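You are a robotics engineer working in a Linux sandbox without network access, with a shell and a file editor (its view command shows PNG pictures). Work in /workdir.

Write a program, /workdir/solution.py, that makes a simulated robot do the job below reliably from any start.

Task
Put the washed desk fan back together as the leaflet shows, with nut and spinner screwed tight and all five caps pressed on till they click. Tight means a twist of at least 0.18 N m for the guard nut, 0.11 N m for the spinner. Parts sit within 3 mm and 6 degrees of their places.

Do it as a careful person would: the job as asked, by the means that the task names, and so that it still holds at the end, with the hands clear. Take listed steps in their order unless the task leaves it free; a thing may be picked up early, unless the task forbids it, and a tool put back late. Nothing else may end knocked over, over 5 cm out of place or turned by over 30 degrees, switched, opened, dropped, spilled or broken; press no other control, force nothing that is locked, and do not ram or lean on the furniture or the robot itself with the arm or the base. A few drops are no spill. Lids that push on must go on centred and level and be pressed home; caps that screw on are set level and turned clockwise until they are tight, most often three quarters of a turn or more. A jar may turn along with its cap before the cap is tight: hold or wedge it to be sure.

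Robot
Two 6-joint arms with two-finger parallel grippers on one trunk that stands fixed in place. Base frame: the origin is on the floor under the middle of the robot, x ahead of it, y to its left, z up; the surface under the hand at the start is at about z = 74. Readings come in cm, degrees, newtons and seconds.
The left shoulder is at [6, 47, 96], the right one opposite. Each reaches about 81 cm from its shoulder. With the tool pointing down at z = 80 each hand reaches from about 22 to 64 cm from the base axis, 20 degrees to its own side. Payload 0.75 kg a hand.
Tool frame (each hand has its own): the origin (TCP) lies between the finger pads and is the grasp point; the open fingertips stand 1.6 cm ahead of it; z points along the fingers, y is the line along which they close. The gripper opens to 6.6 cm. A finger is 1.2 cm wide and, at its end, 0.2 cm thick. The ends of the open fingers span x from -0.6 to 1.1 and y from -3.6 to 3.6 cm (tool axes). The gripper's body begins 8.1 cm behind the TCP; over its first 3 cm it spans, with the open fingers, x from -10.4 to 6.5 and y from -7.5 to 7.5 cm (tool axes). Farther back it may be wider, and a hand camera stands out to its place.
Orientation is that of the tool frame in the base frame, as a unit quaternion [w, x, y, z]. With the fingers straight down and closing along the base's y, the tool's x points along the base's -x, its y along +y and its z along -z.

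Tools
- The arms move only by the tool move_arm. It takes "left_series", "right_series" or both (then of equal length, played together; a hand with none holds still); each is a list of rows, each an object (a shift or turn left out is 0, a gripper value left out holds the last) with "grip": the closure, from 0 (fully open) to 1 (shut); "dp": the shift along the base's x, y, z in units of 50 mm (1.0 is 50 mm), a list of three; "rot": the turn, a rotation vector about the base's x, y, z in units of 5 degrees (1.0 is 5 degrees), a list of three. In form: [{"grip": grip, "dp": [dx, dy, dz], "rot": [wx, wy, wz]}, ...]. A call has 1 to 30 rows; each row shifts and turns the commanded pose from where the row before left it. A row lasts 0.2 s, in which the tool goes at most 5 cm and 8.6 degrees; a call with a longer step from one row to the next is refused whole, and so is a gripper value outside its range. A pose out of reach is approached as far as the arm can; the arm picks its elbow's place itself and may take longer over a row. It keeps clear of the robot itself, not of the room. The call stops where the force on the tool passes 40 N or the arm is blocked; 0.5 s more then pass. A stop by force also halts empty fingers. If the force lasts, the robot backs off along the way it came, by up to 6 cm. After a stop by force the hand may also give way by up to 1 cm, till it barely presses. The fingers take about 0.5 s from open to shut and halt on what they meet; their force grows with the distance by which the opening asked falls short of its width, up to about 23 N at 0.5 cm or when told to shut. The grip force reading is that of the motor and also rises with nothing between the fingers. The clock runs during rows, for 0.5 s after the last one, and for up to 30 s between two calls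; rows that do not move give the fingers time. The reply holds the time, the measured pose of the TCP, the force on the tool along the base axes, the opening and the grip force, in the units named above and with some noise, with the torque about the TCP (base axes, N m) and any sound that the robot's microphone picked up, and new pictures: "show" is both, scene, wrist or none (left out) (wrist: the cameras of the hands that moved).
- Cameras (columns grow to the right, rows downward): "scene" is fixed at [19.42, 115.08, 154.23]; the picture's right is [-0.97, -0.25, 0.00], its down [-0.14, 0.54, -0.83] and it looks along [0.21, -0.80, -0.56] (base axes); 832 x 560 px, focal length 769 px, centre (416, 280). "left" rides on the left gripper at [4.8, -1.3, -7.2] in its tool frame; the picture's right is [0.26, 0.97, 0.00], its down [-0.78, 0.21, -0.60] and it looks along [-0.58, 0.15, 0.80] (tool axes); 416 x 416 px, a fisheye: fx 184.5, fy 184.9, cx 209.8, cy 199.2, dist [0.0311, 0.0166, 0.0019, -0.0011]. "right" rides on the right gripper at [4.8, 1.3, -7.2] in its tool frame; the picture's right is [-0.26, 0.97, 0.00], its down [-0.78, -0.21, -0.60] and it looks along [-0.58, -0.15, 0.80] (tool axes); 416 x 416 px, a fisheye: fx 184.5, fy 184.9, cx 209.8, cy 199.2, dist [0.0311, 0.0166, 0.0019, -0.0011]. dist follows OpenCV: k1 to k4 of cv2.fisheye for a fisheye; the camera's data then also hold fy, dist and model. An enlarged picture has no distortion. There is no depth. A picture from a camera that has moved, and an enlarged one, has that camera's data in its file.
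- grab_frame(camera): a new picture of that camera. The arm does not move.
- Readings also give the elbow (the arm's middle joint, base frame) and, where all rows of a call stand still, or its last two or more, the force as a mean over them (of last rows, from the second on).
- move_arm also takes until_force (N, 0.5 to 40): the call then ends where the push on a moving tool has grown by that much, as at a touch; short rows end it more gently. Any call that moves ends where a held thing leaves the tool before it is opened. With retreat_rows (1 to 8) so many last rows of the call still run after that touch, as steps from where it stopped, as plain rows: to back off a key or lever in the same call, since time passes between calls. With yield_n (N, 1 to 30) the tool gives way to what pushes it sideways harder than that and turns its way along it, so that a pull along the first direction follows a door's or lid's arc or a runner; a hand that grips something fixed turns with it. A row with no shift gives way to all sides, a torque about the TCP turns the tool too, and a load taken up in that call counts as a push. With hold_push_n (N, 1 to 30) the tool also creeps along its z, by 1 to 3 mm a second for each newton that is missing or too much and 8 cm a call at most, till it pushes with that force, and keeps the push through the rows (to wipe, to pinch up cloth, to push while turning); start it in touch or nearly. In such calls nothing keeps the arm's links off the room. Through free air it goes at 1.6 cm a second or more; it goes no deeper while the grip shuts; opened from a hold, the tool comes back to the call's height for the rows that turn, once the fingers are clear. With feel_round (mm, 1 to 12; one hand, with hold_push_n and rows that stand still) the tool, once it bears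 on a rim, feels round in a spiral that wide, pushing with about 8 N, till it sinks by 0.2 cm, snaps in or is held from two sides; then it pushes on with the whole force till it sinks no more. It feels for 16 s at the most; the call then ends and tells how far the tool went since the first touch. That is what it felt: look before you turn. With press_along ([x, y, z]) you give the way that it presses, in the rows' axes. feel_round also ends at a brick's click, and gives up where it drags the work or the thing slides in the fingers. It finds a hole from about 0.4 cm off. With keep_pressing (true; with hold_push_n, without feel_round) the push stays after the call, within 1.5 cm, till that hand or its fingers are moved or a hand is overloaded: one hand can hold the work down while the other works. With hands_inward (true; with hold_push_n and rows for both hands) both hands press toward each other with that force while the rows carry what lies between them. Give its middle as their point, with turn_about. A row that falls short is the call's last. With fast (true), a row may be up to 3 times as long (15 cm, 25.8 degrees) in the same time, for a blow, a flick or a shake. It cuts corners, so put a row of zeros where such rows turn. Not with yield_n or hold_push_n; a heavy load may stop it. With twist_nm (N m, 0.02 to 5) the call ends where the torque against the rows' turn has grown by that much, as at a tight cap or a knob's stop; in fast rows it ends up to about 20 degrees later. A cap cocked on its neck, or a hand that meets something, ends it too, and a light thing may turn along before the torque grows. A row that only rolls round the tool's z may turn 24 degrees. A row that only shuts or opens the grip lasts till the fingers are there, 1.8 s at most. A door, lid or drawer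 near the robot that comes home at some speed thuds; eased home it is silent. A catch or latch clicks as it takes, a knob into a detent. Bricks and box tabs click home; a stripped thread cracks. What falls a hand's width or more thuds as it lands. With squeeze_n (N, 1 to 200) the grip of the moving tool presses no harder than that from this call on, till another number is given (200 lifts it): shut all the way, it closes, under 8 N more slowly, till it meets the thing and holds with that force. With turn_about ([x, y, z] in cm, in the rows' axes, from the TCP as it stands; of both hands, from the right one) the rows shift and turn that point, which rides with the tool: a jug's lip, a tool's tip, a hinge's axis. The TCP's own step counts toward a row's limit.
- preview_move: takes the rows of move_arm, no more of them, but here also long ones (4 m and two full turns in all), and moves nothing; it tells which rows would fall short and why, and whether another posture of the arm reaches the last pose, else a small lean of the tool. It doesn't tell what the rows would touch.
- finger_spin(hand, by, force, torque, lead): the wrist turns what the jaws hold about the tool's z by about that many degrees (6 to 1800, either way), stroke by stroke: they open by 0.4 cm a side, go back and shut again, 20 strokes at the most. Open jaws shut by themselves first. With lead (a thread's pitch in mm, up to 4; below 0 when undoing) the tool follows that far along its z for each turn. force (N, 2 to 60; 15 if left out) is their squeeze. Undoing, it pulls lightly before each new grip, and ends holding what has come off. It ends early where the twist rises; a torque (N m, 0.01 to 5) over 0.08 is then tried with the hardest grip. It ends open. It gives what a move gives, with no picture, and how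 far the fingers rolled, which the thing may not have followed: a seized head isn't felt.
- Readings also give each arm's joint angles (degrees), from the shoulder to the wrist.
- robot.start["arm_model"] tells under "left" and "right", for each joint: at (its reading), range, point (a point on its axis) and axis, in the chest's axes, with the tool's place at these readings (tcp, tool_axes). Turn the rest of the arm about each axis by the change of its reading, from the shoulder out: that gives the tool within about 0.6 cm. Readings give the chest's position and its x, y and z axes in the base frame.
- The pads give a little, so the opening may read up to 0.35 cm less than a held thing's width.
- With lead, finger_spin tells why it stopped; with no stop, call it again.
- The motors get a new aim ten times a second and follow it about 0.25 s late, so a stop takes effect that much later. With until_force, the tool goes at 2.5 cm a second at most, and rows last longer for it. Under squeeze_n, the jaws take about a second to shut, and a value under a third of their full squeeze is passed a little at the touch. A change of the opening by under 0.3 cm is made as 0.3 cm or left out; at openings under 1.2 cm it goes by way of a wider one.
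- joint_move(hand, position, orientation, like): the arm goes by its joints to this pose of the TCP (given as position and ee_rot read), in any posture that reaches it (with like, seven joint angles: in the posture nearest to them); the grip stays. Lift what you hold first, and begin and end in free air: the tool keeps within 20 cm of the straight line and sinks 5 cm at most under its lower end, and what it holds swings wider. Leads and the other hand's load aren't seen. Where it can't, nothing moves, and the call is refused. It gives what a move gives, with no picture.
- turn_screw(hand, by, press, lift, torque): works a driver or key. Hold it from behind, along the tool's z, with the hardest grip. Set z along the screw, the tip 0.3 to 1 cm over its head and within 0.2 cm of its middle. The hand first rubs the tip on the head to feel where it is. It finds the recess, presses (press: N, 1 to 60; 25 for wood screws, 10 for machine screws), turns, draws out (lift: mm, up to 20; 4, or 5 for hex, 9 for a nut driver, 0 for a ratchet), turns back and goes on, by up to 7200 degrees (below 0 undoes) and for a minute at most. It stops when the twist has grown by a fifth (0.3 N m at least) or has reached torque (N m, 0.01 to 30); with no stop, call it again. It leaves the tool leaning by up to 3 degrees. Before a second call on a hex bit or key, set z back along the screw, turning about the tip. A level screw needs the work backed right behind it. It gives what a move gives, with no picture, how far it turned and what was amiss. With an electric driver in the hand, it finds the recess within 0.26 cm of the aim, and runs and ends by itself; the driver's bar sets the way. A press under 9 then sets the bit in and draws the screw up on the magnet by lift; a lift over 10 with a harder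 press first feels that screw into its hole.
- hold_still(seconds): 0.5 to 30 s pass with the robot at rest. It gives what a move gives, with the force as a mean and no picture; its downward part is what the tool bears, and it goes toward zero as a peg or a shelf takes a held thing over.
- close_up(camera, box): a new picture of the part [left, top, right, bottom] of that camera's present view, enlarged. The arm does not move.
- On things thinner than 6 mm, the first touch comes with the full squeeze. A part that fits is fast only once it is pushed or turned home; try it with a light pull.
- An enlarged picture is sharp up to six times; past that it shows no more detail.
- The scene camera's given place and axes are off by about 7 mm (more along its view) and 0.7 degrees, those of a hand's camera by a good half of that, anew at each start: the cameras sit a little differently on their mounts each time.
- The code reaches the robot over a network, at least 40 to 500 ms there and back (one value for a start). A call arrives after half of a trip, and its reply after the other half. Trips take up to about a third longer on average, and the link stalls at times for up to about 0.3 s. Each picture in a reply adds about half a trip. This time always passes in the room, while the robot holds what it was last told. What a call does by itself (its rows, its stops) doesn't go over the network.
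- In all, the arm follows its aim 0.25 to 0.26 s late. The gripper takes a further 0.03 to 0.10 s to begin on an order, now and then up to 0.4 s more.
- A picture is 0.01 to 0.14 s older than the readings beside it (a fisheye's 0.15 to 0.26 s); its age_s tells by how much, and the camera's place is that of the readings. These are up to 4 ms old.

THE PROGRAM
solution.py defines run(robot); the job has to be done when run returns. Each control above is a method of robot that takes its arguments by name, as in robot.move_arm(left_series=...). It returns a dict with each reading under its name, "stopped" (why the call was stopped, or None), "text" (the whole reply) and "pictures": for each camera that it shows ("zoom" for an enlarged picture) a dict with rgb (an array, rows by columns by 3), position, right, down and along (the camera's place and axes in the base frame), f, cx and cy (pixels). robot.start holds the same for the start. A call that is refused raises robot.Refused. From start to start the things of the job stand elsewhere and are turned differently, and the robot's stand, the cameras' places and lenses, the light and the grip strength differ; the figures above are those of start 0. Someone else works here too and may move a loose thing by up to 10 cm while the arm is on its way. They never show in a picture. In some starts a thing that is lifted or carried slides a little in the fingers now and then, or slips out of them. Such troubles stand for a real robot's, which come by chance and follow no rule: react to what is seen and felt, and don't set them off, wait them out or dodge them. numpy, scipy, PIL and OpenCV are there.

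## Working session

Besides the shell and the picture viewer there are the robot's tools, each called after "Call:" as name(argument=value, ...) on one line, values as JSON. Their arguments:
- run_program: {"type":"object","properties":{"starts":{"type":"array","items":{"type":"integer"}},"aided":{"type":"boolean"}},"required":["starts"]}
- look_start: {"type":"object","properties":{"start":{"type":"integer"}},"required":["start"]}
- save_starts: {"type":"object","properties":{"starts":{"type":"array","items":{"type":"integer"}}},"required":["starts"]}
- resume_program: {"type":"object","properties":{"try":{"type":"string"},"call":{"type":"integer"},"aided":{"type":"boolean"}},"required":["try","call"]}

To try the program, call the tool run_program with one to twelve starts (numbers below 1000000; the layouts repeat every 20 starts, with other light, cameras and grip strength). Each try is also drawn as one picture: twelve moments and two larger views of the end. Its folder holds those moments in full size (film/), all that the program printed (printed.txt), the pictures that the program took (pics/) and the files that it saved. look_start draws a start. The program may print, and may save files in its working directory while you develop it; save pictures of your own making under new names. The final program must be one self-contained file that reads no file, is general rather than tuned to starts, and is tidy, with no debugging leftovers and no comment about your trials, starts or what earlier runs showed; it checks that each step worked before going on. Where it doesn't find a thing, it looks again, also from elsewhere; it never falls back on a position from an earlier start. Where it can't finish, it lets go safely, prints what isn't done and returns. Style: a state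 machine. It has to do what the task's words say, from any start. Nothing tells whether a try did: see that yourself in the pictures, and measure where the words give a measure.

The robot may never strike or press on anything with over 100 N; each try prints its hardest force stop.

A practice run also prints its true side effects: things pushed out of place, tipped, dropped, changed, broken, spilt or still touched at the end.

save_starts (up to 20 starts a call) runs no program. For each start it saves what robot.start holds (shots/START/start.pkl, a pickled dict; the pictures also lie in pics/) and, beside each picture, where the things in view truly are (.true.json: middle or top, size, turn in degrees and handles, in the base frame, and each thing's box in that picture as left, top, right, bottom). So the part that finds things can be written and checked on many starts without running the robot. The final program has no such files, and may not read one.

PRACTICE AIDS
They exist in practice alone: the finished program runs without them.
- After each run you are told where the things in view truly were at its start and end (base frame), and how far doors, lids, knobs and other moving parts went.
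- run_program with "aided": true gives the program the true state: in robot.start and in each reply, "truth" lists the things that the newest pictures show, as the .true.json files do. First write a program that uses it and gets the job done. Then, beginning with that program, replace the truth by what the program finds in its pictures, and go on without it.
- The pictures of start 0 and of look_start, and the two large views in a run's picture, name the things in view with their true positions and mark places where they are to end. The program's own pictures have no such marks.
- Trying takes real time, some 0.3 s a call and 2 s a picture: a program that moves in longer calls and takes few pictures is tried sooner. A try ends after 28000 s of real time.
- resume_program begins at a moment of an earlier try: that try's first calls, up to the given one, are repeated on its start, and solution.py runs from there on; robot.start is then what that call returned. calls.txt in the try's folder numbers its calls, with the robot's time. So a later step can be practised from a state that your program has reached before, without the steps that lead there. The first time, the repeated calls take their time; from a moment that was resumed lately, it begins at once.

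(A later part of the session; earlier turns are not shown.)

```bash
cd /workdir/dev && cat p4_parts.py p5_eye.py
```

```text
# ---------------------------------------------------------------- the hand and the fan's parts
# Lengths are in cm. A part's origin is the middle of its underside.

TABLE, TRAY_FLOOR = 74.0, 0.36
PINS = toward(45.0 + 90 * np.arange(4)) * 9.8
SPOKES = toward(np.arange(28) * 360 / 28)


def box(xs, ys, zs):
    return np.array([[x, y, z] for x in xs for y in ys for z in zs], float)


def hand_pieces(opening):
    """Convex pieces of the hand in the tool's axes, the two fingers first."""
    h = opening / 2
    blade = np.vstack([box((-0.14, 0.82), (h, h + 0.26), [1.6]), box((-2.3, 2.1), (h, h + 2.8), [-4.5])])
    carriage = box((-2.8, 2.8), (h, h + 2.8), (-4.5, -8))
    mirror = np.array([1, -1, 1])
    return [blade, blade * mirror, carriage, carriage * mirror, box((-2.9, 2.9), (-7.5, 7.5), (-8, -11)),
            box((-11.5, -2.9), (-3, 3), (-10, -14.5))]


def fingers_outline(opening, eye):
    o, h = Outline(eye), opening / 2
    for side in (np.array([1, 1, 1]), np.array([1, -1, 1])):
        for a, b, outward, n in (((0.82, h + 0.26, 1.6), (1.435, h + 1.52, -1.4), (0, 1, 1), 14),
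                                 ((0.82, h, 1.6), (-0.14, h, 1.6), (0, 0, 1), 8),
                                 ((-0.14, h, 1.6), (-1.2, h + 0.29, -1.4), (-1, -1, 0), 14)):
            o.add(np.linspace(a, b, n + 2)[1:-1] * side, unit(np.subtract(b, a)) * side, outward * side, DARK)
    return o


def add_square(o, half, low, high, look, n, hole=False):
    corners = toward(45.0 + (-90 if hole else 90) * np.arange(5)) * half * np.sqrt(2)
    for a, b in zip(corners, corners[1:]):
        o.flat_wall(a, b, low, high, look, n)


def shaft_outline(eye):
    o = Outline(eye)
    o.cylinder(0.403, 12.05, 15.78, ANY, 20)
    o.circle(0.3, 16, ANY, 16)
    return o


def neck_outline(eye):
    o = shaft_outline(eye)
    o.cylinder(1.46, 10.25, 11.5, ANY, 30)
    o.circle(1.305, 11.75, ANY, 30)
    o.cylinder(0.705, 11.75, 12.05, ANY, 24)
    return o


def motor_outline(eye):
    o = neck_outline(eye)
    o.round_wall(7.2, 0.1, 0.85, ANY, 60)
    o.cylinder(3.59, 6.5, 9.87, ANY, 60)
    add_square(o, 1.69, 10.0, 10.2, DARK, 16)
    return o


def rim_outline(eye):
    """The ring of the rear guard with its four pins."""
    o = Outline(eye)
    o.round_wall(8.9, 3.2, 3.6, LIGHT, 112, seen=abs(wrap(np.arange(112) * 360 / 112 - 45, 90)) > 8)
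    o.round_wall(8.3, 3.2, 3.6, LIGHT, 112, hole=True)
    for pin in PINS:
        out = unit(pin)
        across = np.cross(UP, out) * 0.87
        tab = [out * 9 - across, out * 10.68 - across, out * 10.68 + across, out * 9 + across]
        for a, b in zip(tab, tab[1:]):
            o.flat_wall(a, b, 3.2, 3.6, LIGHT, 6)
        o.cylinder(0.3, 3.6, 4.86, ANY, 10, at=pin)
    return o


def rear_guard_outline(eye):
    o = rim_outline(eye)
    o.round_wall(3.6, 0, 0.35, LIGHT, 64)
    add_square(o, 1.78, 0, 0.35, LIGHT, 12, hole=True)
    for out in SPOKES:
        knee = out * 7.21 + UP * 0.76
        o.wire(out * 3.6 + UP * 0.28, knee, 3)
        o.wire(knee, out * 8.59 + UP * 3.46, 2)
    return o


def hub_outline(eye):
    """The middle of the front guard."""
    o = Outline(eye)
    o.cylinder(2.4, 3.4, 3.7, LIGHT, 56)
    o.cylinder(1.6, 3.7, 4.58, ANY, 40)
    o.circle(1.48, 4.7, ANY, 24)
    return o


def front_guard_outline(eye):
    o = hub_outline(eye)
    o.round_wall(8.9, 0, 0.4, LIGHT, 112, seen=abs(wrap(np.arange(112) * 360 / 112 - 45, 90)) > 6)
    o.round_wall(8.3, 0, 0.4, LIGHT, 112, hole=True)
    for pin in PINS:
        o.round_wall(0.9, 0, 0.4, LIGHT, 20, at=pin, seen=abs(wrap(np.arange(20) * 18 - heading(pin))) < 130)
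        o.round_wall(0.385, 0, 0.4, LIGHT, 10, at=pin, hole=True)
    for out in SPOKES:
        knee = out * 7.39 + UP * 2.75
        o.wire(out * 2.4 + UP * 3.59, knee, 4)
        o.wire(knee, out * 8.7 + UP * 0.38, 2)
    return o


def pin_outline(eye):
    """What stands out of an eyelet."""
    o = Outline(eye)
    o.flanks(0.303, 14.0, 14.86, ANY, 16)
    o.solid(0.303, 14.0, 14.86)
    o.circle(0.303, 14.86, ANY, 24)
    o.circle(0.16, 15.0, ANY, 16)
    return o


def nut_outline(eye):
    o = Outline(eye)
    o.cylinder(2.604, 0, 1.355, ANY, 90)
    o.circle(1.514, 1.355, ANY, 60)
    return o


def rotor_outline(eye):
    o = Outline(eye)
    o.cylinder(1.802, 0, 2.6, ANY, 60)
    o.circle(1.601, 2.8, ANY, 50)
    o.circle(0.46, 2.8, DARK, 40)
    return o


def spinner_outline(eye):
    o = Outline(eye)
    o.cylinder(1.409, 0, 1.2, ANY, 80)
    return o


def locking_cap_outline(eye):
    o = Outline(eye)
    o.cylinder(0.853, 0, 1.3, RED, 60)
    o.circle(0.651, 1.5, ANY, 40)
    return o


def centre_cap_outline(eye):
    o = Outline(eye)
    o.cylinder(2.103, 0, 1.15, BLUE, 90)
    o.circle(1.901, 1.35, ANY, 60)
    return o


def stack(*bodies):
    """The outline of bodies above one another, each given by its outline and its height."""
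    def outline(eye):
        o = Outline(eye)
        for body in bodies:
            o.include(*body)
        return o
    return outline


def columns(*sizes, at=((0, 0),)):
    """Upright columns (x, y, top, radius) of these sizes (top, radius) at these places."""
    return [[*place[:2], *size] for place in at for size in sizes]


def grasp_pose(point, azimuth, lean):
    """The hand with its pads across the upright line through point, and its lowest corner at that height."""
    axes = hand_axes(azimuth, lean)
    on_line, lowest = axes @ [0.33 + 0.012 * lean, 0, 1.6], axes @ [0.82, 0, 1.6]
    return Pose(axes, point - [on_line[0], on_line[1], lowest[2]])


def middle_grasps(height, azimuths=(0,)):
    return [grasp_pose(UP * height, azimuth, lean) for azimuth in azimuths for lean in range(6, 47, 4)]


def rim_grasps():
    """Grasps on the rear guard's ring, between two spokes and away from the pins."""
    angles = (np.arange(-2, 2) + 0.5) * 360 / 28
    return [grasp_pose(toward(angle) * 8.6 + UP * 2.7, angle - 90, 0) for angle in angles]


@dataclass
class Sign:
    """How a part stands out from above: at the height level, cue is higher by clear in the band inner than in outer."""
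    cue: Callable
    level: float
    inner: tuple
    outer: tuple
    clear: float


@dataclass(eq=False)
class Part:
    """A kind of part. Its grasps are poses of the hand in its axes, where it is as wide as width.

    A round part looks alike in every turn. Any other does so after a quarter turn, and has its key at that radius.
    """
    name: str
    outline: Callable
    sign: Sign
    columns: list
    width: float
    grasps: list
    key: float = 0.0
    floor: float = TABLE + TRAY_FLOOR

    @property
    def hull(self):
        rim = toward(np.arange(12) * 30.0) * 1.04 * max(np.hypot(x, y) + radius for x, y, _, radius in self.columns)
        return np.vstack([rim, rim + UP * self.height])

    @property
    def height(self):
        return max(column[2] for column in self.columns)


REAR_GUARD = Part("rear guard", rear_guard_outline, Sign(wiriness, 3.0, (0, 9.2), (10, 12), 0.02),
                  columns((5, 10.5)), 0.6, rim_grasps(), key=2.0)
NUT = Part("guard nut", nut_outline, Sign(dullness, 1.0, (1.6, 2.5), (3.2, 4.0), 0.25),
           columns((1.4, 2.6)), 5.2, middle_grasps(0.3))
ROTOR = Part("rotor", rotor_outline, Sign(blueness, 1.2, (0, 7.0), (7.0, 9.0), 0.2),
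             columns((2.8, 7.0)), 3.6, middle_grasps(2.1))
SPINNER = Part("spinner", spinner_outline, Sign(brightness, 0.9, (0, 1.4), (2.0, 2.8), 0.15),
               columns((1.6, 1.4)), 2.8, middle_grasps(0.3))
FRONT_GUARD = Part("front guard", front_guard_outline, Sign(wiriness, 0.8, (0, 9.2), (10, 12), 0.02),
                   columns((4.7, 10.5)), 3.2, middle_grasps(3.9, range(0, 90, 10)), key=9.8)
LOCKING_CAP = Part("locking cap", locking_cap_outline, Sign(redness, 0.8, (0, 0.9), (1.5, 2.3), 0.4),
                   columns((1.5, 0.85)), 1.7, middle_grasps(0.6))
CENTRE_CAP = Part("centre cap", centre_cap_outline, Sign(blueness, 0.8, (0, 2.1), (2.6, 3.6), 0.3),
                  columns((1.4, 2.1)), 4.2, middle_grasps(0.35))

# The fan as it grows.
MOTOR = Part("fan", motor_outline, Sign(darkness, 10.5, (0, 1.7), (2.6, 3.5), 0.3),
             columns((2.2, 7.2), (10, 4.6), (11.75, 1.5), (16, 0.4)), 2.9, middle_grasps(10.5, range(0, 90, 10)),
             key=2.0, floor=TABLE)
OPEN_FAN = replace(MOTOR, outline=stack((rim_outline, 10)),
                   columns=MOTOR.columns + columns((13.6, 0.8), at=8.4 * SPOKES) + columns((15, 0.5), at=PINS))
BLADED_FAN = replace(OPEN_FAN, sign=replace(ROTOR.sign, level=13.3, clear=0.1),
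                     columns=OPEN_FAN.columns + columns((14.3, 7.0)))
SHUT_FAN = replace(BLADED_FAN, outline=stack((front_guard_outline, 13.6)),
                   columns=columns((14, 8.9), (14.7, 8.4), (15.3, 8.1), (15.9, 7.8), (16.5, 7.5), (16.9, 5.5),
                                   (17.3, 2.4), (18.3, 1.6)) + columns((15.5, 0.5), (14, 0.9), at=PINS))


@dataclass
class Step:
    """One picture of the leaflet: part goes onto the fan, where guide is the outline of what takes it.

    Its underside meets the guide at the height entry, drops to rest, and is then screwed or pressed down to seat.
    """
    part: Part
    fan: Part
    guide: Callable
    entry: float
    rest: float
    seat: float
    fastening: str = ""
    twist: float = 0.0
    pin: tuple = (0, 0, 0)


STEPS = [
    Step(REAR_GUARD, MOTOR, motor_outline, 10.3, 10.0, 10.0),
    Step(NUT, OPEN_FAN, neck_outline, 11.75, 11.15, 10.35, "screw", twist=0.18),
    Step(ROTOR, OPEN_FAN, stack((shaft_outline, 0), (nut_outline, 10.35)), 16.0, 12.05, 12.05),
    Step(SPINNER, BLADED_FAN, stack((shaft_outline, 0), (rotor_outline, 12.05)), 16.0, 15.65, 14.85, "screw", twist=0.11),
    Step(FRONT_GUARD, BLADED_FAN, OPEN_FAN.outline, 15.0, 13.6, 13.6),
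    *(Step(LOCKING_CAP, SHUT_FAN, pin_outline, 15.0, 14.15, 14.0, "press", pin=pin) for pin in PINS),
    Step(CENTRE_CAP, SHUT_FAN, stack((hub_outline, 13.6)), 18.3, 17.45, 17.3, "press"),
]


# ---------------------------------------------------------------- looking

EASY_STRETCH = 53.0


class Eye:
    """The camera on one hand. Poses are given in the room unless said otherwise."""

    def __init__(self, arm):
        self.arm, self.link = arm, arm.link
        self.lens = View(self.link.readings["pictures"][arm.side])
        fingers = Fit([self.lens], partial(fingers_outline, arm.opening), arm.mount.inv(), [0.4] * 3 + [0.3] * 3)
        if fingers.share > 0.4:
            arm.mount = fingers.pose.inv()

    def view(self, picture):
        view = View(picture)
        for piece in hand_pieces(self.arm.opening)[:4]:
            view.hide(self.arm.mount.inv()(piece))
        return view

    def wide(self):
        self.link.rest()
        return self.view(self.link.call("grab_frame", camera=self.arm.side)["pictures"][self.arm.side])

    def close(self, points, margin=0.12):
        """An enlarged picture that takes in these points."""
        self.link.rest()
        seen = self.arm.camera.inv()(points)
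        flat = np.clip(seen[:, :2] / np.maximum(seen[:, 2:], 0.1), -1.8, 1.8)
        middle, half = (flat.min(0) + flat.max(0)) / 2, max(np.ptp(flat, axis=0).max() * (0.5 + margin), 0.19)
        corners = self.lens.project(box(middle[0] + [-half, half], middle[1] + [-half, half], [1])) + 0.5
        frame = [corners[:2, 0].max(), corners[::2, 1].max(), corners[2:, 0].min(), corners[1::2, 1].min()]
        size = len(self.lens.rgb)
        low = np.clip(frame[:2], 0, size - 30)
        frame = np.r_[low, np.clip(frame[2:], low + 30, size)]
        return self.view(self.link.call("close_up", camera=self.arm.side, box=frame.tolist())["pictures"]["zoom"])

    def viewpoint(self, point, distance, swing=0.0, lean=10.0):
        """A pose of the hand from which the camera sees point past the fingers."""
        chain, past_fingers = self.arm.chain, 12
        outward = heading(point - chain.shoulder)
        place = point - distance * hand_axes(outward + swing, lean + past_fingers)[:, 2]
        while True:
            axes = hand_axes(heading(point - place), angle_between(point - place, -UP) - past_fingers)
            pose = Pose(axes, place - axes @ self.arm.mount.p)
            if chain.stretch(pose) < EASY_STRETCH:
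                return pose
            place = place - unit(chain.to_wrist(pose) * [1, 1, 0.3])

    def extent(self, outline, place):
        return place(outline(place.inv()(self.arm.camera.p)).edges()[0])

    def fit(self, views, outline, guess, slack, yaws=(0,)):
        """The best fit from these turns of the guess; its place and upright are its pose in the room."""
        camera = self.arm.camera
        best = max((Fit(views, outline, camera.inv() @ guess @ Pose(turn_z(yaw)), slack) for yaw in yaws),
                   key=lambda fit: fit.share)
        best.place = camera @ best.pose
        best.upright = best.place.levelled(best.edges[0].mean(0))
        trace(self, views, outline, guess, best)  #dev
        return best

    def sight(self, outline, guess, slack, behind=None, least=0.5):
        """The fit of a body that is near the guess, or None. behind are the corners of what may hide it."""
        points = self.extent(outline, guess)
        views = [self.wide()] if np.ptp(points[:, 0]) > 10 else []
        views.append(self.close(points))
        if behind is not None:
            for view in views:
                view.hide(self.arm.camera.inv()(behind))
        fit = self.fit(views, outline, guess, slack)
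        if fit.share < 0.7:
            rough = self.fit(views, outline, guess, np.multiply(slack, 3))
            fit = max(fit, self.fit(views, outline, rough.place, slack), key=lambda one: one.share + 0.05 * (one is fit))
        return fit if fit.share > least and fit.count > 25 else None

    def recognise(self, part, wide, guess):
        """Fit a part whose place is known roughly, and whose turn not at all."""
        views = [wide, self.close(self.extent(part.outline, guess), 0.12 if part.key else 0.3)]
        if not part.key:
            fit = self.fit(views, part.outline, guess, [0.4, 0.4, 0.05, 0.3, 0.3, 0])
            return self.fit(views[1:], part.outline, fit.place, [0.1, 0.1, 0.1, 0.3, 0.3, 0])
        fit = self.fit(views[:1], part.outline, guess, [1.2, 1.2, 1.5, 4, 4, 12], (0, 30, 60))
        fit = self.fit(views, part.outline, fit.place, [0.5, 0.5, 0.8, 3, 3, 5], np.arange(7) * 90 / 7)
        return self.fit(views, part.outline, fit.place, [0.2, 0.2, 0.4, 2, 2, 2])

    def spots(self, part, wide):
        """Where a picture suggests that this part lies, the likeliest place first."""
        sign = part.sign
        places, scores = Plan(wide, self.arm.camera, part.floor + sign.level).spots(sign.cue, sign.inner, sign.outer)
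        return places[scores > sign.clear] + UP * part.floor

    def find(self, kinds, last=None):
        """The fit of a thing of one of these kinds that lies where it was seen last or anywhere in view, or None."""
        wide = self.wide()
        for part in kinds:
            for place in ([last.p] if last else []) + list(self.spots(part, wide)[:6]):
                fit = self.recognise(part, wide, Pose(p=place))
                if fit.share > 0.62 and fit.count > 40 and fit.place.tilt < 15 and abs(fit.place.p[2] - part.floor) < 3:
                    return fit
        return None


class Calibration:
    """Finds each arm's joint offsets and the turn of its camera from parts seen from several postures."""

    SPREAD = np.array([1.5, 0.5, 0.5, 3, 1.5, 2.5, 0.3, 0.3, 0.3])

    def __init__(self, arms):
        self.arms, self.mounts = arms, [arm.mount for arm in arms]
        self.landmarks, self.sightings = [], []

    def add(self, arm, fit):
        near = [i for i, mark in enumerate(self.landmarks) if norm(mark.p - fit.place.p) < 6]
        if not near:
            self.landmarks.append(fit.place.levelled())
        index = near[0] if near else len(self.landmarks) - 1
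        seen = arm.camera.inv() @ fit.place.squared_with(self.landmarks[index])
        self.sightings.append((self.arms.index(arm), index, arm.q, seen, np.hypot(fit.doubt, [0.04] * 3 + [0.15] * 3)))

    def unpack(self, x):
        of_arms, of_landmarks = x[:18].reshape(2, 9), x[18:].reshape(-1, 4)
        mounts = [mount.turned(turn(np.radians(v[6:])), np.zeros(3)) for mount, v in zip(self.mounts, of_arms)]
        marks = [Pose(mark.R @ turn_z(v[3]), mark.p + v[:3]) for mark, v in zip(self.landmarks, of_landmarks)]
        return of_arms[:, :6], mounts, marks

    def errors(self, x):
        """How far each sighting lies off its landmark, in units of its doubt."""
        offsets, mounts, marks = self.unpack(x)
        errors = []
        for a, index, q, seen, doubt in self.sightings:
            error = marks[index].inv() @ self.arms[a].chain.pose(q + offsets[a]) @ mounts[a] @ seen
            errors.append(np.r_[error.p, np.degrees(rotvec(error.R))] / doubt)
        return errors

    def misfit(self, x):
        heights = np.array([mark.p[2] for mark in self.landmarks]) + x[20::4] - TABLE - TRAY_FLOOR / 2
        return np.concatenate([x / np.r_[self.SPREAD, self.SPREAD, [10] * (len(x) - 18)], heights / 0.5, *self.errors(x)])

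    def solve(self):
        """Correct the arms. Returns where the newest sighting lies, and how many of that arm's sightings agree."""
        x = np.zeros(18 + 4 * len(self.landmarks))
        for loss in ("soft_l1", "cauchy"):
            x = least_squares(self.misfit, x, loss=loss, f_scale=2.0, max_nfev=25).x
        for arm, offset, mount in zip(self.arms, *self.unpack(x)[:2]):
            arm.offset, arm.mount = offset, mount
        note('calib', x[:9], x[9:18], 'res', np.linalg.norm(self.errors(x), axis=1).round(1))  #dev
        a, _, q, seen, _ = self.sightings[-1]
        arm = self.arms[a]
        agreeing = sum(sighting[0] == a and norm(error) < 6 for sighting, error in zip(self.sightings, self.errors(x)))
        return (arm.chain.pose(q + arm.offset) @ arm.mount @ seen).levelled(), agreeing
```

```bash
cd /workdir/dev && cat p1_geom.py p3_arm.py
```

```text
from collections import defaultdict
from contextlib import suppress
from dataclasses import dataclass, replace
from functools import partial
from typing import Callable

import cv2
import numpy as np
from scipy import ndimage
from scipy.optimize import least_squares
from scipy.spatial.transform import Rotation

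UP = np.array([0.0, 0.0, 1.0])


# ---------------------------------------------------------------- geometry

def norm(v):
    return float(np.linalg.norm(v))


def unit(v):
    return v / np.maximum(np.linalg.norm(v, axis=-1, keepdims=True), 1e-12)


def turn(rotvec):
    """Rotation matrix of a rotation vector in radians."""
    return cv2.Rodrigues(np.asarray(rotvec, float))[0]


def rotvec(matrix):
    return Rotation.from_matrix(matrix).as_rotvec()


def turn_z(degrees):
    return turn(UP * np.radians(degrees))


def turn_between(a, b):
    """The shortest rotation that takes the unit vector a to b."""
    axis = np.cross(a, b)
    return turn(unit(axis) * np.arctan2(norm(axis), a @ b))


def angle_between(a, b):
    return float(np.degrees(np.arctan2(norm(np.cross(a, b)), a @ b)))


def heading(v):
    return float(np.degrees(np.arctan2(v[1], v[0])))


def toward(degrees):
    """Level unit vectors of the given headings."""
    a = np.radians(degrees)
    return np.stack([np.cos(a), np.sin(a), np.zeros_like(a)], -1)


def level_distance(a, b):
    return np.linalg.norm((a - b)[..., :2], axis=-1)


def wrap(degrees, period=360.0):
    return (degrees + period / 2) % period - period / 2


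class Pose:
    """A rigid placement: rotation matrix R and position p (cm)."""

    def __init__(self, R=np.eye(3), p=(0, 0, 0)):
        self.R, self.p = np.array(R, float), np.array(p, float)

    def __matmul__(self, other):
        return Pose(self.R @ other.R, self.R @ other.p + self.p)

    def __call__(self, points):
        return np.asarray(points) @ self.R.T + self.p

    def inv(self):
        return Pose(self.R.T, -self.R.T @ self.p)

    def shifted(self, by):
        return Pose(self.R, self.p + by)

    def turned(self, R, about):
        return Pose(R @ self.R, about + R @ (self.p - about))

    def levelled(self, about=(0, 0, 0)):
        """This pose, set upright about one of its own points."""
        return self.turned(turn_between(self.axis, UP), self(about))

    def squared_with(self, other):
        """This pose, turned by the quarter turns that bring it nearest to the other."""
        return self @ Pose(turn_z(90 * round(wrap(other.yaw - self.yaw) / 90)))

    @property
    def axis(self):
        return self.R[:, 2]

    @property
    def yaw(self):
        return heading(self.R[:, 0])

    @property
    def tilt(self):
        return angle_between(self.axis, UP)


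# ---------------------------------------------------------------- arms

JOINTS = [0, 1, 3, 4, 5, 6]


class Trouble(Exception):
    """A step did not go as planned."""


class NotFound(Trouble):
    def __init__(self, part):
        super().__init__(f"the {part.name} is not to be found")


def quaternion_pose(position, wxyz):
    return Pose(Rotation.from_quat(np.roll(wxyz, -1)).as_matrix(), position)


def camera_pose(picture):
    axes = np.array([picture["right"], picture["down"], picture["along"]]).T
    return Pose(Rotation.from_matrix(axes).as_matrix(), picture["position"])


class Chain:
    """The joints of one arm. Angles are in degrees."""

    def __init__(self, model, chest):
        self.rest = np.array(model["at"])[JOINTS]
        self.limits = np.array(model["range"])[JOINTS].T
        self.points = chest(np.array(model["point"])[JOINTS])
        self.axes = unit(np.array(model["axis"])[JOINTS] @ chest.R.T)
        self.tool = chest @ Pose(Rotation.from_matrix(np.array(model["tool_axes"]).T).as_matrix(), model["tcp"])
        self.shoulder = self.points[1]
        self.hand_length = norm(self.tool.p - self.points[4])

    def links(self, q):
        """The tool's pose, and how it shifts (cm) and turns (degrees) for a degree of each joint."""
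        link, axes, points = Pose(), [], []
        for axis, point, angle in zip(self.axes, self.points, np.radians(q - self.rest)):
            axes.append(link.R @ axis)
            points.append(link(point))
            link = link @ Pose().turned(turn(axis * angle), point)
        tool = link @ self.tool
        return tool, np.vstack([np.radians(np.cross(axes, tool.p - points)).T, np.transpose(axes)])

    def pose(self, q):
        return self.links(q)[0]

    def solve(self, goal, start):
        """The angles near start that bring the tool to goal; a straight wrist is not rolled far for it."""
        q, weight, stay = np.array(start, float), np.array([1, 1, 1, 0.3, 0.3, 0.3]), 1e-4
        for _ in range(60):
            tool, jacobian = self.links(q)
            error = weight * np.r_[goal.p - tool.p, np.degrees(rotvec(goal.R @ tool.R.T))]
            jacobian = jacobian * weight[:, None]
            pull = np.array([0, 0, 0, stay, 0, 0])
            step = np.linalg.solve(jacobian.T @ jacobian + np.diag(pull + 1e-4), jacobian.T @ error - pull * q)
            q = np.clip(q + step / max(1, abs(step).max() / 15), *self.limits)
            if abs(step).max() < 1e-3:
                break
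        return q

    def posture(self, goal):
        """The angles for goal with the elbow up and the wrist bent forward."""
        swing = wrap(heading(self.to_wrist(goal)) - heading(self.to_wrist(self.tool)))
        q = self.solve(goal, [self.rest[0] + self.axes[0, 2] * swing, 30, 80, 0, 60, 0])
        return q if q[4] > 0 else np.r_[q[:3], wrap(q[3] + 180), -q[4], wrap(q[5] + 180)]

    def to_wrist(self, goal):
        return goal.p - self.hand_length * goal.axis - self.shoulder

    def stretch(self, goal):
        """How far from the shoulder the wrist is with the tool at goal."""
        return norm(self.to_wrist(goal))


class Link:
    """The line to the robot, with its newest readings and whether a click was heard."""

    def __init__(self, robot):
        self.robot, self.readings = robot, dict(robot.start)
        self.clicked = self.swaying = False

    def call(self, control, **arguments):
        try:
            reply = getattr(self.robot, control)(**arguments)
        except self.robot.Refused as refusal:
            raise Trouble(f"{control} was refused: {refusal}") from refusal
        self.readings.update(reply)
        self.clicked |= any(sound in str(reply.get("heard")) for sound in ("click", "snap"))
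        self.swaying = control in ("move_arm", "joint_move")
        return reply

    def rest(self):
        """Let the arm come to rest, so that a picture and the readings agree."""
        if self.swaying:
            self.call("hold_still", seconds=0.5)


class Arm:
    """One arm, steered by its true pose.

    The true joint angles are the readings plus offset. Each joint stops short of its command by a
    dead band and sags under its load; commands lead by as much, and both are learnt while moving.
    """

    GIVE = np.array([0.9, 0.22, 0.22, 1.0, 0.55, 2.0])

    def __init__(self, link, side):
        self.link, self.side = link, side
        start = link.readings
        self.chain = Chain(start["arm_model"][side], Pose(np.transpose(start["chest axes"]), start["chest position"]))
        self.aim = self.read_pose()
        self.mount = self.chain.pose(self.q).inv() @ camera_pose(start["pictures"][side])
        self.offset = np.zeros(6)
        self.sag = np.array([0, 0.4, 0.5, 0, 0, 0])
        self.band = np.array([0.13, 0.81, 0.38, 0.17, 0.15, 0.12])

    def reading(self, name):
        return self.link.readings[f"{self.side}_{name}"]

    def read_pose(self):
        return quaternion_pose(self.reading("position"), self.reading("ee_rot"))

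    @property
    def q(self):
        """The joint readings, sharpened by the finer reading of the position."""
        q = np.array(self.reading("joint angles"))[JOINTS]
        tool, jacobian = self.chain.links(q)
        shift = jacobian[:3]
        return q + shift.T @ np.linalg.solve(shift @ shift.T + 0.02 * np.eye(3), self.reading("position") - tool.p)

    @property
    def tool(self):
        return self.chain.pose(self.q + self.offset)

    @property
    def camera(self):
        return self.tool @ self.mount

    @property
    def opening(self):
        return self.reading("opening")

    def command(self, q, sense, load):
        """The pose to ask for, so that joints moving in this sense come to rest at q."""
        jacobian = self.chain.links(q)[1]
        lever = np.array([0, -np.degrees(jacobian[2, 1]) / 50 - 1.05, 0, 0, 0, 0])
        torque = np.degrees(jacobian[:3].T @ load) / 100
        return self.chain.pose(q - self.sag - 1.4 * lever + sense * (self.band + 0.7 * lever) + self.GIVE * torque)

    def send(self, aims, grip=None, **options):
        """Play these commanded poses, one row each unless they lie too far apart."""
        rows, last = [], self.aim
        for aim in aims:
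            shift, spin = (aim.p - last.p) / 5, np.degrees(rotvec(aim.R @ last.R.T)) / 5
            n = int(max(norm(shift) / 0.98, norm(spin) / 1.7)) + 1
            rows += [{"dp": (shift / n).tolist(), "rot": (spin / n).tolist()} for _ in range(n)]
            last = aim
        if grip is not None:
            rows[0]["grip"] = grip
        for first in range(0, len(rows), 30):
            reply = self.link.call("move_arm", **{f"{self.side}_series": rows[first:first + 30]}, **options)
            if "out of reach" in reply["text"]:
                reply = {**reply, "stopped": "fell short"}
            if reply["stopped"]:
                self.aim = self.read_pose()
                return reply
        self.aim = last
        return reply

    def follow(self, path, free=True, load=np.zeros(3), relax=True, **options):
        """Move the joint readings along path. In free air, learn from where they come to rest."""
        steps = np.diff([self.q, *path], axis=0)
        senses = np.clip(steps * len(path) / 0.06, -1, 1)
        aims = [self.command(self.q, 0.8 * senses[0], load)]
        aims += [self.command(q, sense, load) for q, sense in zip(path, senses)]
        if relax:
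            aims += [aims[-1], aims[-1], self.command(path[-1], 0.3 * senses[-1], load)]
        reply = self.send(aims, **options)
        if free and not reply["stopped"]:
            miss = np.clip(self.q - path[-1], -1, 1) * abs(senses[-1])
            self.sag = self.sag + 0.4 * miss
            self.band = np.clip(self.band - 0.1 * miss * senses[-1], 0.05, 1.2)
        return reply

    def line(self, goal, step=1.0):
        """Joint readings along the straight way to goal."""
        start, q = self.tool, self.q + self.offset
        shift, spin = goal.p - start.p, rotvec(goal.R @ start.R.T)
        n = int(max(norm(shift), norm(spin) * 25) / step) + 1
        path = []
        for share in np.arange(1, n + 1) / n:
            q = self.chain.solve(Pose(turn(spin * share) @ start.R, start.p + shift * share), q)
            path.append(q - self.offset)
        return path

    def glide(self, goal, step=1.0, **options):
        """Go straight to goal."""
        self.check(self.follow(self.line(goal, step), **options))

    def travel(self, goal, pace=4.0, **options):
        """Go to goal by the shortest way of the joints, easing in and out."""
        start, end = self.q, self.chain.posture(goal) - self.offset
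        n = int(max(abs(end - start) * [1.6, 1.6, 1, 1, 1, 1]) / pace) + 2
        shares = np.sin(np.arange(1, n + 1) / n * np.pi / 2) ** 2
        self.check(self.follow(start + shares[:, None] * (end - start), **options))

    def check(self, reply):
        if reply["stopped"]:
            raise Trouble(f"the {self.side} arm {reply['stopped']}")

    def synchronise(self):
        """Give the arm a commanded pose that is known, where it takes one."""
        aim = self.read_pose().shifted(UP)
        with suppress(Trouble):
            self.link.call("joint_move", hand=self.side, position=aim.p.tolist(), orientation=self.reading("ee_rot"),
                           like=self.reading("joint angles"))
            self.aim = aim


def hand_axes(azimuth, lean):
    """The hand pointing down and leaning toward azimuth, with its jaws closing level."""
    return turn_z(azimuth) @ turn(np.radians([0, -lean, 0])) @ np.diag([-1.0, 1, -1])
```

```bash
cd /workdir/dev && cat p2_vision.py; cat mk.py logw.py lib.py
```

```text
# ---------------------------------------------------------------- pictures

def brightness(rgb):
    return np.log(rgb.mean(-1) + 12)


def redness(rgb):
    return (rgb[..., 0] - rgb[..., 1]) / (rgb.mean(-1) + 12)


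def blueness(rgb):
    return (rgb[..., 2] - (rgb[..., 0] + rgb[..., 1]) / 2) / (rgb.mean(-1) + 12)


def greenness(rgb):
    return (rgb[..., 1] - (0.65 * rgb[..., 0] + 0.35 * rgb[..., 2])) / (rgb.mean(-1) + 12)


def darkness(rgb):
    return -brightness(rgb)


def dullness(rgb):
    """High for what is dark and has no colour."""
    return 0.5 * darkness(rgb) - 3 * abs(greenness(rgb)) - abs(redness(rgb))


def wiriness(rgb):
    """High on thin light lines in a picture."""
    return cv2.morphologyEx(brightness(rgb), cv2.MORPH_TOPHAT, np.ones((5, 5), np.uint8))


class View:
    """One picture with its lens. Points are given in the camera's own axes."""

    def __init__(self, picture):
        self.rgb = np.asarray(picture["rgb"], np.float32)
        self.focal = np.array([picture["f"], picture.get("fy", picture["f"])])
        self.centre = np.array([picture["cx"], picture["cy"]]) - 0.5
        self.dist = picture.get("dist")
        self.hidden = np.zeros(self.rgb.shape[:2], np.uint8)

    def bend(self, theta):
        return theta * np.polyval([*self.dist[::-1], 1], theta ** 2)

    def project(self, points):
        xy, z = points[..., :2], points[..., 2:]
        if self.dist is None:
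            return self.centre + self.focal * xy / np.maximum(z, 0.05)
        r = np.maximum(np.linalg.norm(xy, axis=-1, keepdims=True), 1e-9)
        return self.centre + self.focal * xy / r * self.bend(np.minimum(np.arctan2(r, z), 1.7))

    def rays(self, pixels):
        xy = (pixels - self.centre) / self.focal
        r = np.maximum(np.linalg.norm(xy, axis=-1, keepdims=True), 1e-9)
        if self.dist is None:
            theta = np.arctan(r)
        else:
            table = np.linspace(0, 1.7, 800)
            theta = np.interp(r, self.bend(table), table)
        return np.concatenate([xy / r * np.sin(theta), np.cos(theta)], -1)

    def shows(self, pixels, margin=3):
        """Which of these pixels lie in the picture and are not behind the hand."""
        size = np.array(self.rgb.shape[1::-1])
        inside = ((pixels >= margin) & (pixels <= size - 1 - margin)).all(-1)
        if self.dist is not None:
            inside &= np.linalg.norm(pixels - self.centre, axis=-1) < 0.505 * size[0] - margin
        at = np.clip(np.rint(pixels), 0, size - 1).astype(int)
        return inside & (self.hidden[at[..., 1], at[..., 0]] == 0)

    def hide(self, points):
        """Mark the convex body with these corners as standing in the way."""
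        steps = np.linspace(0, 1, 5)[:, None, None, None]
        dense = (points[:, None] * steps + points[None] * (1 - steps)).reshape(-1, 3)
        pixels = np.clip(self.project(dense), -2e4, 2e4)
        cv2.fillConvexPoly(self.hidden, cv2.convexHull(np.rint(pixels).astype(np.int32)), 1)

    def sample(self, pixels):
        """Colours at a two-dimensional array of pixels."""
        return cv2.remap(self.rgb, pixels.astype(np.float32), None, cv2.INTER_LINEAR,
                         borderMode=cv2.BORDER_REPLICATE)


class Plan:
    """A picture laid out as seen from above, true to scale at one height."""

    CELL = 0.25
    PLACES = np.stack(np.meshgrid(np.arange(12, 82, CELL), np.arange(-62, 62, CELL), [0.0], indexing="ij"), -1)[:, :, 0]

    def __init__(self, view, camera, height):
        pixels = view.project(camera.inv()(self.PLACES + UP * height))
        self.rgb, self.seen = view.sample(pixels), view.shows(pixels)

    def mean_around(self, values, band):
        """The mean of values in a band of radii around each cell, and how much of that band is seen."""
        n = int(band[1] / self.CELL)
        radius = np.hypot(*np.mgrid[-n:n + 1, -n:n + 1]) * self.CELL
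        kernel = np.float32((radius >= band[0]) & (radius <= band[1]))
        total, seen = (cv2.filter2D(np.float32(x), -1, kernel / kernel.sum(), borderType=cv2.BORDER_CONSTANT)
                       for x in (values * self.seen, self.seen))
        return total / np.maximum(seen, 1e-3), seen

    def spots(self, cue, inner, outer):
        """Places where the cue is higher in the band inner than in outer, the clearest first."""
        values = cue(self.rgb)
        (inside, seen), (around, seen_around) = (self.mean_around(values, band) for band in (inner, outer))
        uneven = np.sqrt(np.maximum(self.mean_around(values ** 2, outer)[0] - around ** 2, 0))
        score = (inside - around - 0.7 * uneven) * (seen > 0.7) * (seen_around > 0.55)
        peak = (score == ndimage.maximum_filter(score, 2 * int(outer[1] / self.CELL))) & (score > 0.02)
        order = np.argsort(-score[peak])
        return self.PLACES[peak][order], score[peak][order]


# ---------------------------------------------------------------- outlines

ANY, LIGHT, DARK, RED, BLUE, WIRE = range(6)


class Outline:
    """The edges of a body as seen from one eye point, in the body's axes.

    Each edge point has a direction along the edge, one that leads out of the body,
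    and the look of the body against what lies beside it.
    """

    def __init__(self, eye):
        self.eye, self.pieces, self.solids = eye, [], []

    def add(self, points, along, outward, look, seen=True):
        n = len(points)
        self.pieces.append((points, np.broadcast_to(along, (n, 3)), np.broadcast_to(outward, (n, 3)),
                            np.broadcast_to(look, n), np.broadcast_to(seen, n)))

    def wall(self, points, outward, low, high, look, crease=ANY, seen=True):
        """An upright wall under a level top: its foot shows where it faces the eye."""
        facing = (outward * unit(self.eye - points)).sum(-1) > 0
        along = np.cross(UP, outward)
        self.add(points + UP * low, along, outward, look, facing & seen)
        self.add(points + UP * high, along, outward, np.where(facing, crease, look), seen)

    def round_wall(self, radius, low, high, look, n, at=(0, 0, 0), hole=False, **options):
        out = toward(np.arange(n) * 360 / n)
        self.wall(out * radius + at, -out if hole else out, low, high, look, **options)

    def flat_wall(self, a, b, low, high, look, n, **options):
        """A straight wall from a to b, with the body on its left."""
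        self.wall(np.linspace(a, b, n + 2)[1:-1], np.cross(unit(b - a), UP), low, high, look, **options)

    def circle(self, radius, z, look, n, at=(0, 0, 0)):
        out = toward(np.arange(n) * 360 / n)
        self.add(out * radius + at + UP * z, np.cross(UP, out), out, look)

    def flanks(self, radius, low, high, look, n, at=(0, 0, 0)):
        """The two sides of an upright cylinder."""
        to_eye = self.eye - at
        reach = norm(to_eye[:2])
        half = np.degrees(np.arccos(min(radius / max(reach, 1e-6), 1.0)))
        for out in toward(heading(to_eye) + np.array([half, -half])):
            heights = np.linspace(low, high, n + 2)[1:-1, None]
            self.add(out * radius + at + UP * heights, UP, out, look, reach > radius + 0.3)

    def cylinder(self, radius, low, high, look, n, at=(0, 0, 0), **options):
        self.round_wall(radius, low, high, look, n, at, **options)
        self.flanks(radius, low, high, look, max(3, int(n * (high - low) / radius / 8)), at)
        self.solid(radius, low, high, at)

    def wire(self, a, b, n):
        self.add(np.linspace(a, b, n + 2)[1:-1], unit(b - a), unit(np.cross(UP, b)), WIRE)

    def solid(self, radius, low, high, at=(0, 0, 0)):
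        """An upright cylinder that hides the edges behind it."""
        self.solids.append((np.asarray(at, float), radius - 0.02, low + 0.02, high - 0.02))

    def include(self, outline, height):
        """Add another body that stands at this height."""
        lift = UP * height
        other = outline(self.eye - lift)
        self.pieces += [(points + lift, *rest) for points, *rest in other.pieces]
        self.solids += [(at + lift, *rest) for at, *rest in other.solids]

    def edges(self):
        points, along, outward, look, seen = (np.concatenate(x) for x in zip(*self.pieces))
        for at, *size in self.solids:
            seen = seen & ~behind_cylinder(points - at, self.eye - at, *size)
        return points, along, outward, look, seen


def behind_cylinder(points, eye, radius, low, high):
    """Which points an upright cylinder about the origin hides from the eye."""
    ray = eye - points
    rise = np.where(abs(ray[:, 2]) < 1e-6, 1e-6, ray[:, 2])
    first, last = np.clip(np.sort((np.array([[low], [high]]) - points[:, 2]) / rise, 0), 0, 1)
    nearest = -(points[:, :2] * ray[:, :2]).sum(1) / ((ray[:, :2] ** 2).sum(1) + 1e-9)
    passing = points[:, :2] + np.clip(nearest, first, last)[:, None] * ray[:, :2]
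    return (last > first) & (np.hypot(*passing.T) < radius)


# ---------------------------------------------------------------- fitting outlines to pictures

class EdgeScan:
    """Colour profiles across the outline of a body, laid over one picture."""

    STEP = 0.5

    def __init__(self, view, edges, pose, reach):
        points, along, outward, look, seen = edges
        pixels = view.project(pose(points))
        self.index = np.flatnonzero(seen & view.shows(pixels))
        points, along, outward, self.look, self.pixels = (
            x[self.index] for x in (points, along, outward, look, pixels))

        def slope(direction):
            return (view.project(pose(points + 1e-3 * direction)) - self.pixels) * 1e3

        tangent = unit(slope(along))
        normal = tangent[:, ::-1] * [1, -1]
        self.normal = normal * np.where((normal * slope(outward)).sum(1) < 0, -1, 1)[:, None]
        by_shift = np.stack([(slope(axis) * self.normal).sum(1) for axis in np.eye(3)], 1)
        self.jacobian = np.hstack([by_shift, np.cross(points, by_shift)])
        half = int(np.ceil((reach + 4) / self.STEP))
        self.offsets = np.arange(-half, half + 1) * self.STEP
        self.strength = np.zeros((len(points), len(self.offsets)))
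        if len(points):
            line = self.pixels[:, None] + self.offsets[:, None] * self.normal[:, None]
            self.strength = self.respond(sum(view.sample(line + s * tangent[:, None]) for s in (-1.2, 0, 1.2)) / 3)

    def respond(self, colours):
        """How strongly each place of each profile looks like the edge sought there."""
        smooth = ndimage.gaussian_filter1d(colours, 1.4, axis=1)
        change = np.linalg.norm(np.gradient(smooth, axis=1), axis=-1) / self.STEP
        inner, outer = np.roll(smooth, 3, 1), np.roll(smooth, -3, 1)
        fits = np.ones_like(change)
        for look, measure, full in ((LIGHT, brightness, 0.03), (DARK, brightness, -0.08),
                                    (RED, redness, 0.25), (BLUE, blueness, 0.12)):
            rows = self.look == look
            fits[rows] = np.clip((measure(inner[rows]) - measure(outer[rows])) / full, 0, 1)
        strength = change * fits
        rows = self.look == WIRE
        grey = ndimage.gaussian_filter1d(smooth[rows].mean(-1), 1.5, axis=1)
        strength[rows] = np.maximum(grey - (np.roll(grey, 6, 1) + np.roll(grey, -6, 1)) / 2, 0)
        strength[:, :6] = strength[:, -6:] = 0
        return strength

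    def votes(self, moves, blur):
        """The edge strength that the outline would lie on after each of these small moves."""
        width = blur / self.STEP
        clear = np.minimum(ndimage.gaussian_filter1d(self.peaks()[1], width, axis=1) * width * 2.5, 1)
        at = np.rint((moves @ self.jacobian.T - self.offsets[0]) / self.STEP).astype(int)
        return clear[np.arange(len(clear)), np.clip(at, 0, len(self.offsets) - 1)].sum(1)

    def peaks(self):
        s = self.strength
        before, after = np.roll(s, 1, 1), np.roll(s, -1, 1)
        quality = np.where((s > before) & (s >= after) & (s > 2.5), s * s / (s * s + 50), 0)
        place = self.offsets + self.STEP * 0.5 * (after - before) / np.maximum(2 * s - before - after, 1e-6)
        return np.where(quality > 0, place, 0), quality

    def nearest(self, spread):
        """Offset and quality of the best edge near each point."""
        place, quality = self.peaks()
        best = (np.arange(len(place)), (quality * np.exp(-0.5 * (place / spread) ** 2)).argmax(1))
        return place[best], quality[best]


class Fit:
    """The pose of a body in the camera's axes, found by laying its outline on the pictures.

    slack is how far the guess may be off: cm along and degrees about the body's axes.
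    share is the part of the outline in view that lies on an edge.
    """

    def __init__(self, views, outline, guess, slack):
        self.views, self.pose = views, guess
        slack = np.r_[slack[:3], np.radians(slack[3:])] + 1e-5
        self.edges = outline(guess.inv().p).edges()
        self.distance = norm(guess(self.edges[0].mean(0)))
        self.grain = max(0.022 * views[-1].focal[0] / self.distance, 1.0)
        for scale in (1.0, 0.35):
            self.search(slack * scale)
        for spreads in ((3.0, 2.0, 1.4), (1.0, 0.8, 0.8)):
            self.edges = outline(self.pose.inv().p).edges()
            for spread in spreads:
                self.refine(guess, slack, spread * self.grain)

    def move(self, step):
        self.pose = self.pose @ Pose(turn(step[3:]), step[:3])

    def search(self, slack):
        """Try many moves, and then ever finer ones around the best of them."""
        random = np.random.default_rng(0)
        reaches = [np.clip(3 * slack[:3].max() * view.focal[0] / self.distance, 5, 80) for view in self.views]
        scans = [EdgeScan(view, self.edges, self.pose, reach) for view, reach in zip(self.views, reaches)]
        best = np.zeros((30, 6))
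        for scale in (1.0, 0.4, 0.15):
            moves = np.vstack([best, np.repeat(best, 30, 0) + random.normal(size=(900, 6)) * slack * scale])
            votes = sum(scan.votes(moves, max(scale * reach / 12, 0.7)) for scan, reach in zip(scans, reaches))
            best = moves[np.argsort(-votes * np.exp(-0.01 * ((moves / slack) ** 2).sum(1)))[:30]]
        self.move(best[0])

    def refine(self, guess, slack, spread):
        scans = [EdgeScan(view, self.edges, self.pose, 3 * spread) for view in self.views]
        offset, quality = (np.concatenate(x) for x in zip(*(scan.nearest(spread) for scan in scans)))
        jacobian = np.vstack([scan.jacobian for scan in scans])
        back = self.pose.inv() @ guess
        prior = np.diag(slack ** -2.0)
        step = np.zeros(6)
        for _ in range(4):
            weight = quality / (1 + ((offset - jacobian @ step) / spread) ** 2) ** 2
            information = jacobian.T @ (jacobian * weight[:, None]) + prior
            step = np.linalg.solve(information, jacobian.T @ (weight * offset) + prior @ np.r_[back.p, rotvec(back.R)])
        self.move(step)
        on_edge = np.minimum(2.5 * quality, 1) * (abs(offset - jacobian @ step) < self.grain)
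        self.count = len(offset)
        self.share = float(on_edge.sum() / max(self.count, 1))
        doubt = np.sqrt(np.diag(np.linalg.inv(information)))
        self.doubt = np.r_[doubt[:3], np.degrees(doubt[3:])]

#!/usr/bin/env python3
"""mk.py [state.pkl [state name]] -> dev build"""
import os,sys,glob,base64,zlib,py_compile
parts=sorted(glob.glob('/workdir/dev/p[1-9]_*.py'))
src=[open(f).read() for f in parts]
blob=base64.b64encode(zlib.compress(open(sys.argv[1],'rb').read())).decode() if len(sys.argv)>1 else ''
s=''.join(src[:4])+open('/workdir/dev/logw.py').read()+f'BLOB={blob!r}\nFORCE={sys.argv[2] if len(sys.argv)>2 else None!r}\nSTOP={os.environ.get("STOP")}\nPATCH={os.environ.get("PATCH","")!r}\n'+''.join(src[4:])+(open(os.environ['EXP']).read() if 'EXP' in os.environ else '')
open('/workdir/solution.py','w').write(s); py_compile.compile('/workdir/solution.py',doraise=True); print('built',len(s))

import pickle,time,traceback,io,base64,zlib
np.set_printoptions(suppress=True,linewidth=200,precision=2)
LOG=[];TRACE=[];BASE=[0];T0=time.time()
class Spy:
    def __init__(s,r): s.r=r; s.start=r.start; s.Refused=r.Refused; LOG.append(('start',{},r.start))
    def __getattr__(s,n):
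        def f(**k):
            r=getattr(s.r,n)(**k); LOG.append((n,k,r))
            snd=[l for l in r.get('text','').split('\n') if any(w in l for w in('sound','heard','click','thud','crack'))]
            if r.get('stopped') or snd: note('   !',n,r.get('stopped'),snd)
            for t in r.get('truth',[]): TRUTH[t['name']]=t
            return r
        return f
TRUTH={}
def truth(*names):
    names=[{'rotor':'fan rotor'}.get(n.name,n.name) if isinstance(n,Part) else n for n in names]
    for t in next((r['truth'] for n,k,r in LOG[::-1] if r.get('truth')),[]):
        if t['name'] in names and (t['name']!='locking cap' or t['centre'][2]>76 or t['tilt']>3): note('   truth',t['name'],t['centre'],t['yaw'],t['tilt'],t['foot_top_z'])
NOTES=open('notes.txt','w')
def note(*a): print(f'[{BASE[0]+len(LOG)-1}]',*[round(float(x),2) if isinstance(x,(float,np.floating)) else x for x in a],file=NOTES,flush=True)
def trace(eye,views,outline,guess,fit):
    name=getattr(outline,'func',outline).__name__.replace('_outline','')
    v=views[-1];im=cv2.resize(v.rgb.clip(0,255).astype(np.uint8),None,fx=1.5,fy=1.5,interpolation=cv2.INTER_CUBIC)
    cv2.drawContours(im,cv2.findContours(cv2.resize(v.hidden,None,fx=1.5,fy=1.5),cv2.RETR_LIST,cv2.CHAIN_APPROX_NONE)[0],-1,(255,255,0),1)
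    s=EdgeScan(v,fit.edges,fit.pose,3)
    if len(s.pixels):
        for u,a,b in zip(s.pixels,*s.nearest(1.)): cv2.circle(im,tuple(int(x) for x in np.rint(((u+.5)*1.5-.5)*8)),7,(0,255,0) if abs(a)<1 and b>.2 else (255,0,255),-1,cv2.LINE_AA,3)
    text=f'{BASE[0]+len(LOG)-1} {name} {fit.share:.2f}'
    cv2.putText(im,text,(3,20),0,.7,(0,0,0),4); cv2.putText(im,text,(3,20),0,.7,(255,255,255),1)
    TRACE.append((BASE[0]+len(LOG)-1,name,eye.arm.side,cv2.imencode('.jpg',im[...,::-1])[1].tobytes(),fit.pose.R,fit.pose.p,fit.share,fit.place.R,fit.place.p,eye.arm.mount.R,eye.arm.mount.p))
    note('     fit',name,fit.share,fit.count,fit.place.p,'d',fit.place.p-guess.p,'tilt',fit.place.tilt,'yaw',fit.place.yaw)
def save():
    for n,k,r in LOG[1:]:
        for p in r.get('pictures',{}).values(): p['rgb']=cv2.imencode('.jpg',np.ascontiguousarray(p['rgb']),[cv2.IMWRITE_JPEG_QUALITY,97,cv2.IMWRITE_JPEG_SAMPLING_FACTOR,cv2.IMWRITE_JPEG_SAMPLING_FACTOR_444])[1].tobytes()
    pickle.dump(LOG,open('log.pkl','wb')); pickle.dump(TRACE,open('trace.pkl','wb')); print('wall',round(time.time()-T0),'cpu',round(time.process_time()))
class Packer(pickle.Pickler):
    def persistent_id(s,o):
        if isinstance(o,Spy): return 'ROBOT'
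        if isinstance(o,Part) or (callable(o) and globals().get(getattr(o,'__name__',''),None) is o): return next(k for k,v in globals().items() if v is o)
def snapshot(job,state):
    for h in job.hands: h.eye.lens.rgb=np.zeros((416,1),np.uint8)
    r=job.link.readings; job.link.readings={k:v for k,v in r.items() if k not in('pictures','truth')}
    with open(f'state_{BASE[0]+len(LOG)-1}_{state}.pkl','wb') as f: Packer(f).dump((job,state,BASE[0]+len(LOG)-1))
    job.link.readings=r; note('=== state',state,job.done,'t',r['time_s'])
def restore(blob,robot):
    class U(pickle.Unpickler):
        def persistent_load(s,k): return robot if k=='ROBOT' else globals()[k]
    job,state,BASE[0]=U(io.BytesIO(zlib.decompress(base64.b64decode(blob)))).load(); job.link.readings.update(robot.start); exec(PATCH); return job,FORCE or state
import sys,pickle,glob,os,time
for f in sorted(glob.glob('/workdir/dev/p[1-9]_*.py')): exec(compile(open(f).read(),f,'exec'))
sys.path.insert(0,'/workdir/dev')
from mont import mont
np.set_printoptions(suppress=True,linewidth=200,precision=2)
def draw(view,items=(),scale=2,text=None):
    im=cv2.resize(view.rgb.clip(0,255).astype(np.uint8),None,fx=scale,fy=scale,interpolation=cv2.INTER_CUBIC)
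    cs,_=cv2.findContours(cv2.resize(view.hidden,None,fx=scale,fy=scale),cv2.RETR_LIST,cv2.CHAIN_APPROX_NONE); cv2.drawContours(im,cs,-1,(255,255,0),1)
    for shape,pose in items:
        s=EdgeScan(view,shape(pose.inv().p).edges(),pose,3); 
        if not len(s.pixels): continue
        o,q=s.nearest(1.)
        for u,a,b in zip(s.pixels,o,q):
            cv2.circle(im,tuple(int(x) for x in np.rint(((u+.5)*scale-.5)*8)),8 if scale>1 else 5,(0,255,0) if abs(a)<1 and b>.2 else (255,0,255),-1,cv2.LINE_AA,3)
    if text: cv2.putText(im,text,(3,16),0,.5,(0,0,0),3); cv2.putText(im,text,(3,16),0,.5,(255,255,255),1)
    return im
PT={'fan motor':MOTOR,'rear guard':REAR_GUARD,'front guard':FRONT_GUARD,'guard nut':NUT,'spinner':SPINNER,'centre cap':CENTRE_CAP,'locking cap':LOCKING_CAP,'fan rotor':ROTOR}
def tpose(t):
    p=np.array([t['centre'][0],t['centre'][1],74. if t['name']=='fan motor' else 74.36])
    return Pose(turn_z(t['yaw']),p)
class Dummy: pass
def note(*a):pass
def trace(*a):pass
def truth(*a):pass
def load(run):
    L=pickle.load(open(run+'/log.pkl','rb')); r=Dummy(); r.start=L[0][2]; link=Link(r)
    for n,k,x in L:
        for p in x.get('pictures',{}).values():
            if isinstance(p['rgb'],bytes): p['rgb']=cv2.imdecode(np.frombuffer(p['rgb'],np.uint8),1)
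    arms={s:Arm(link,s) for s in('left','right')}; eyes={s:Eye(a) for s,a in arms.items()}
    return L,link,arms,eyes
```

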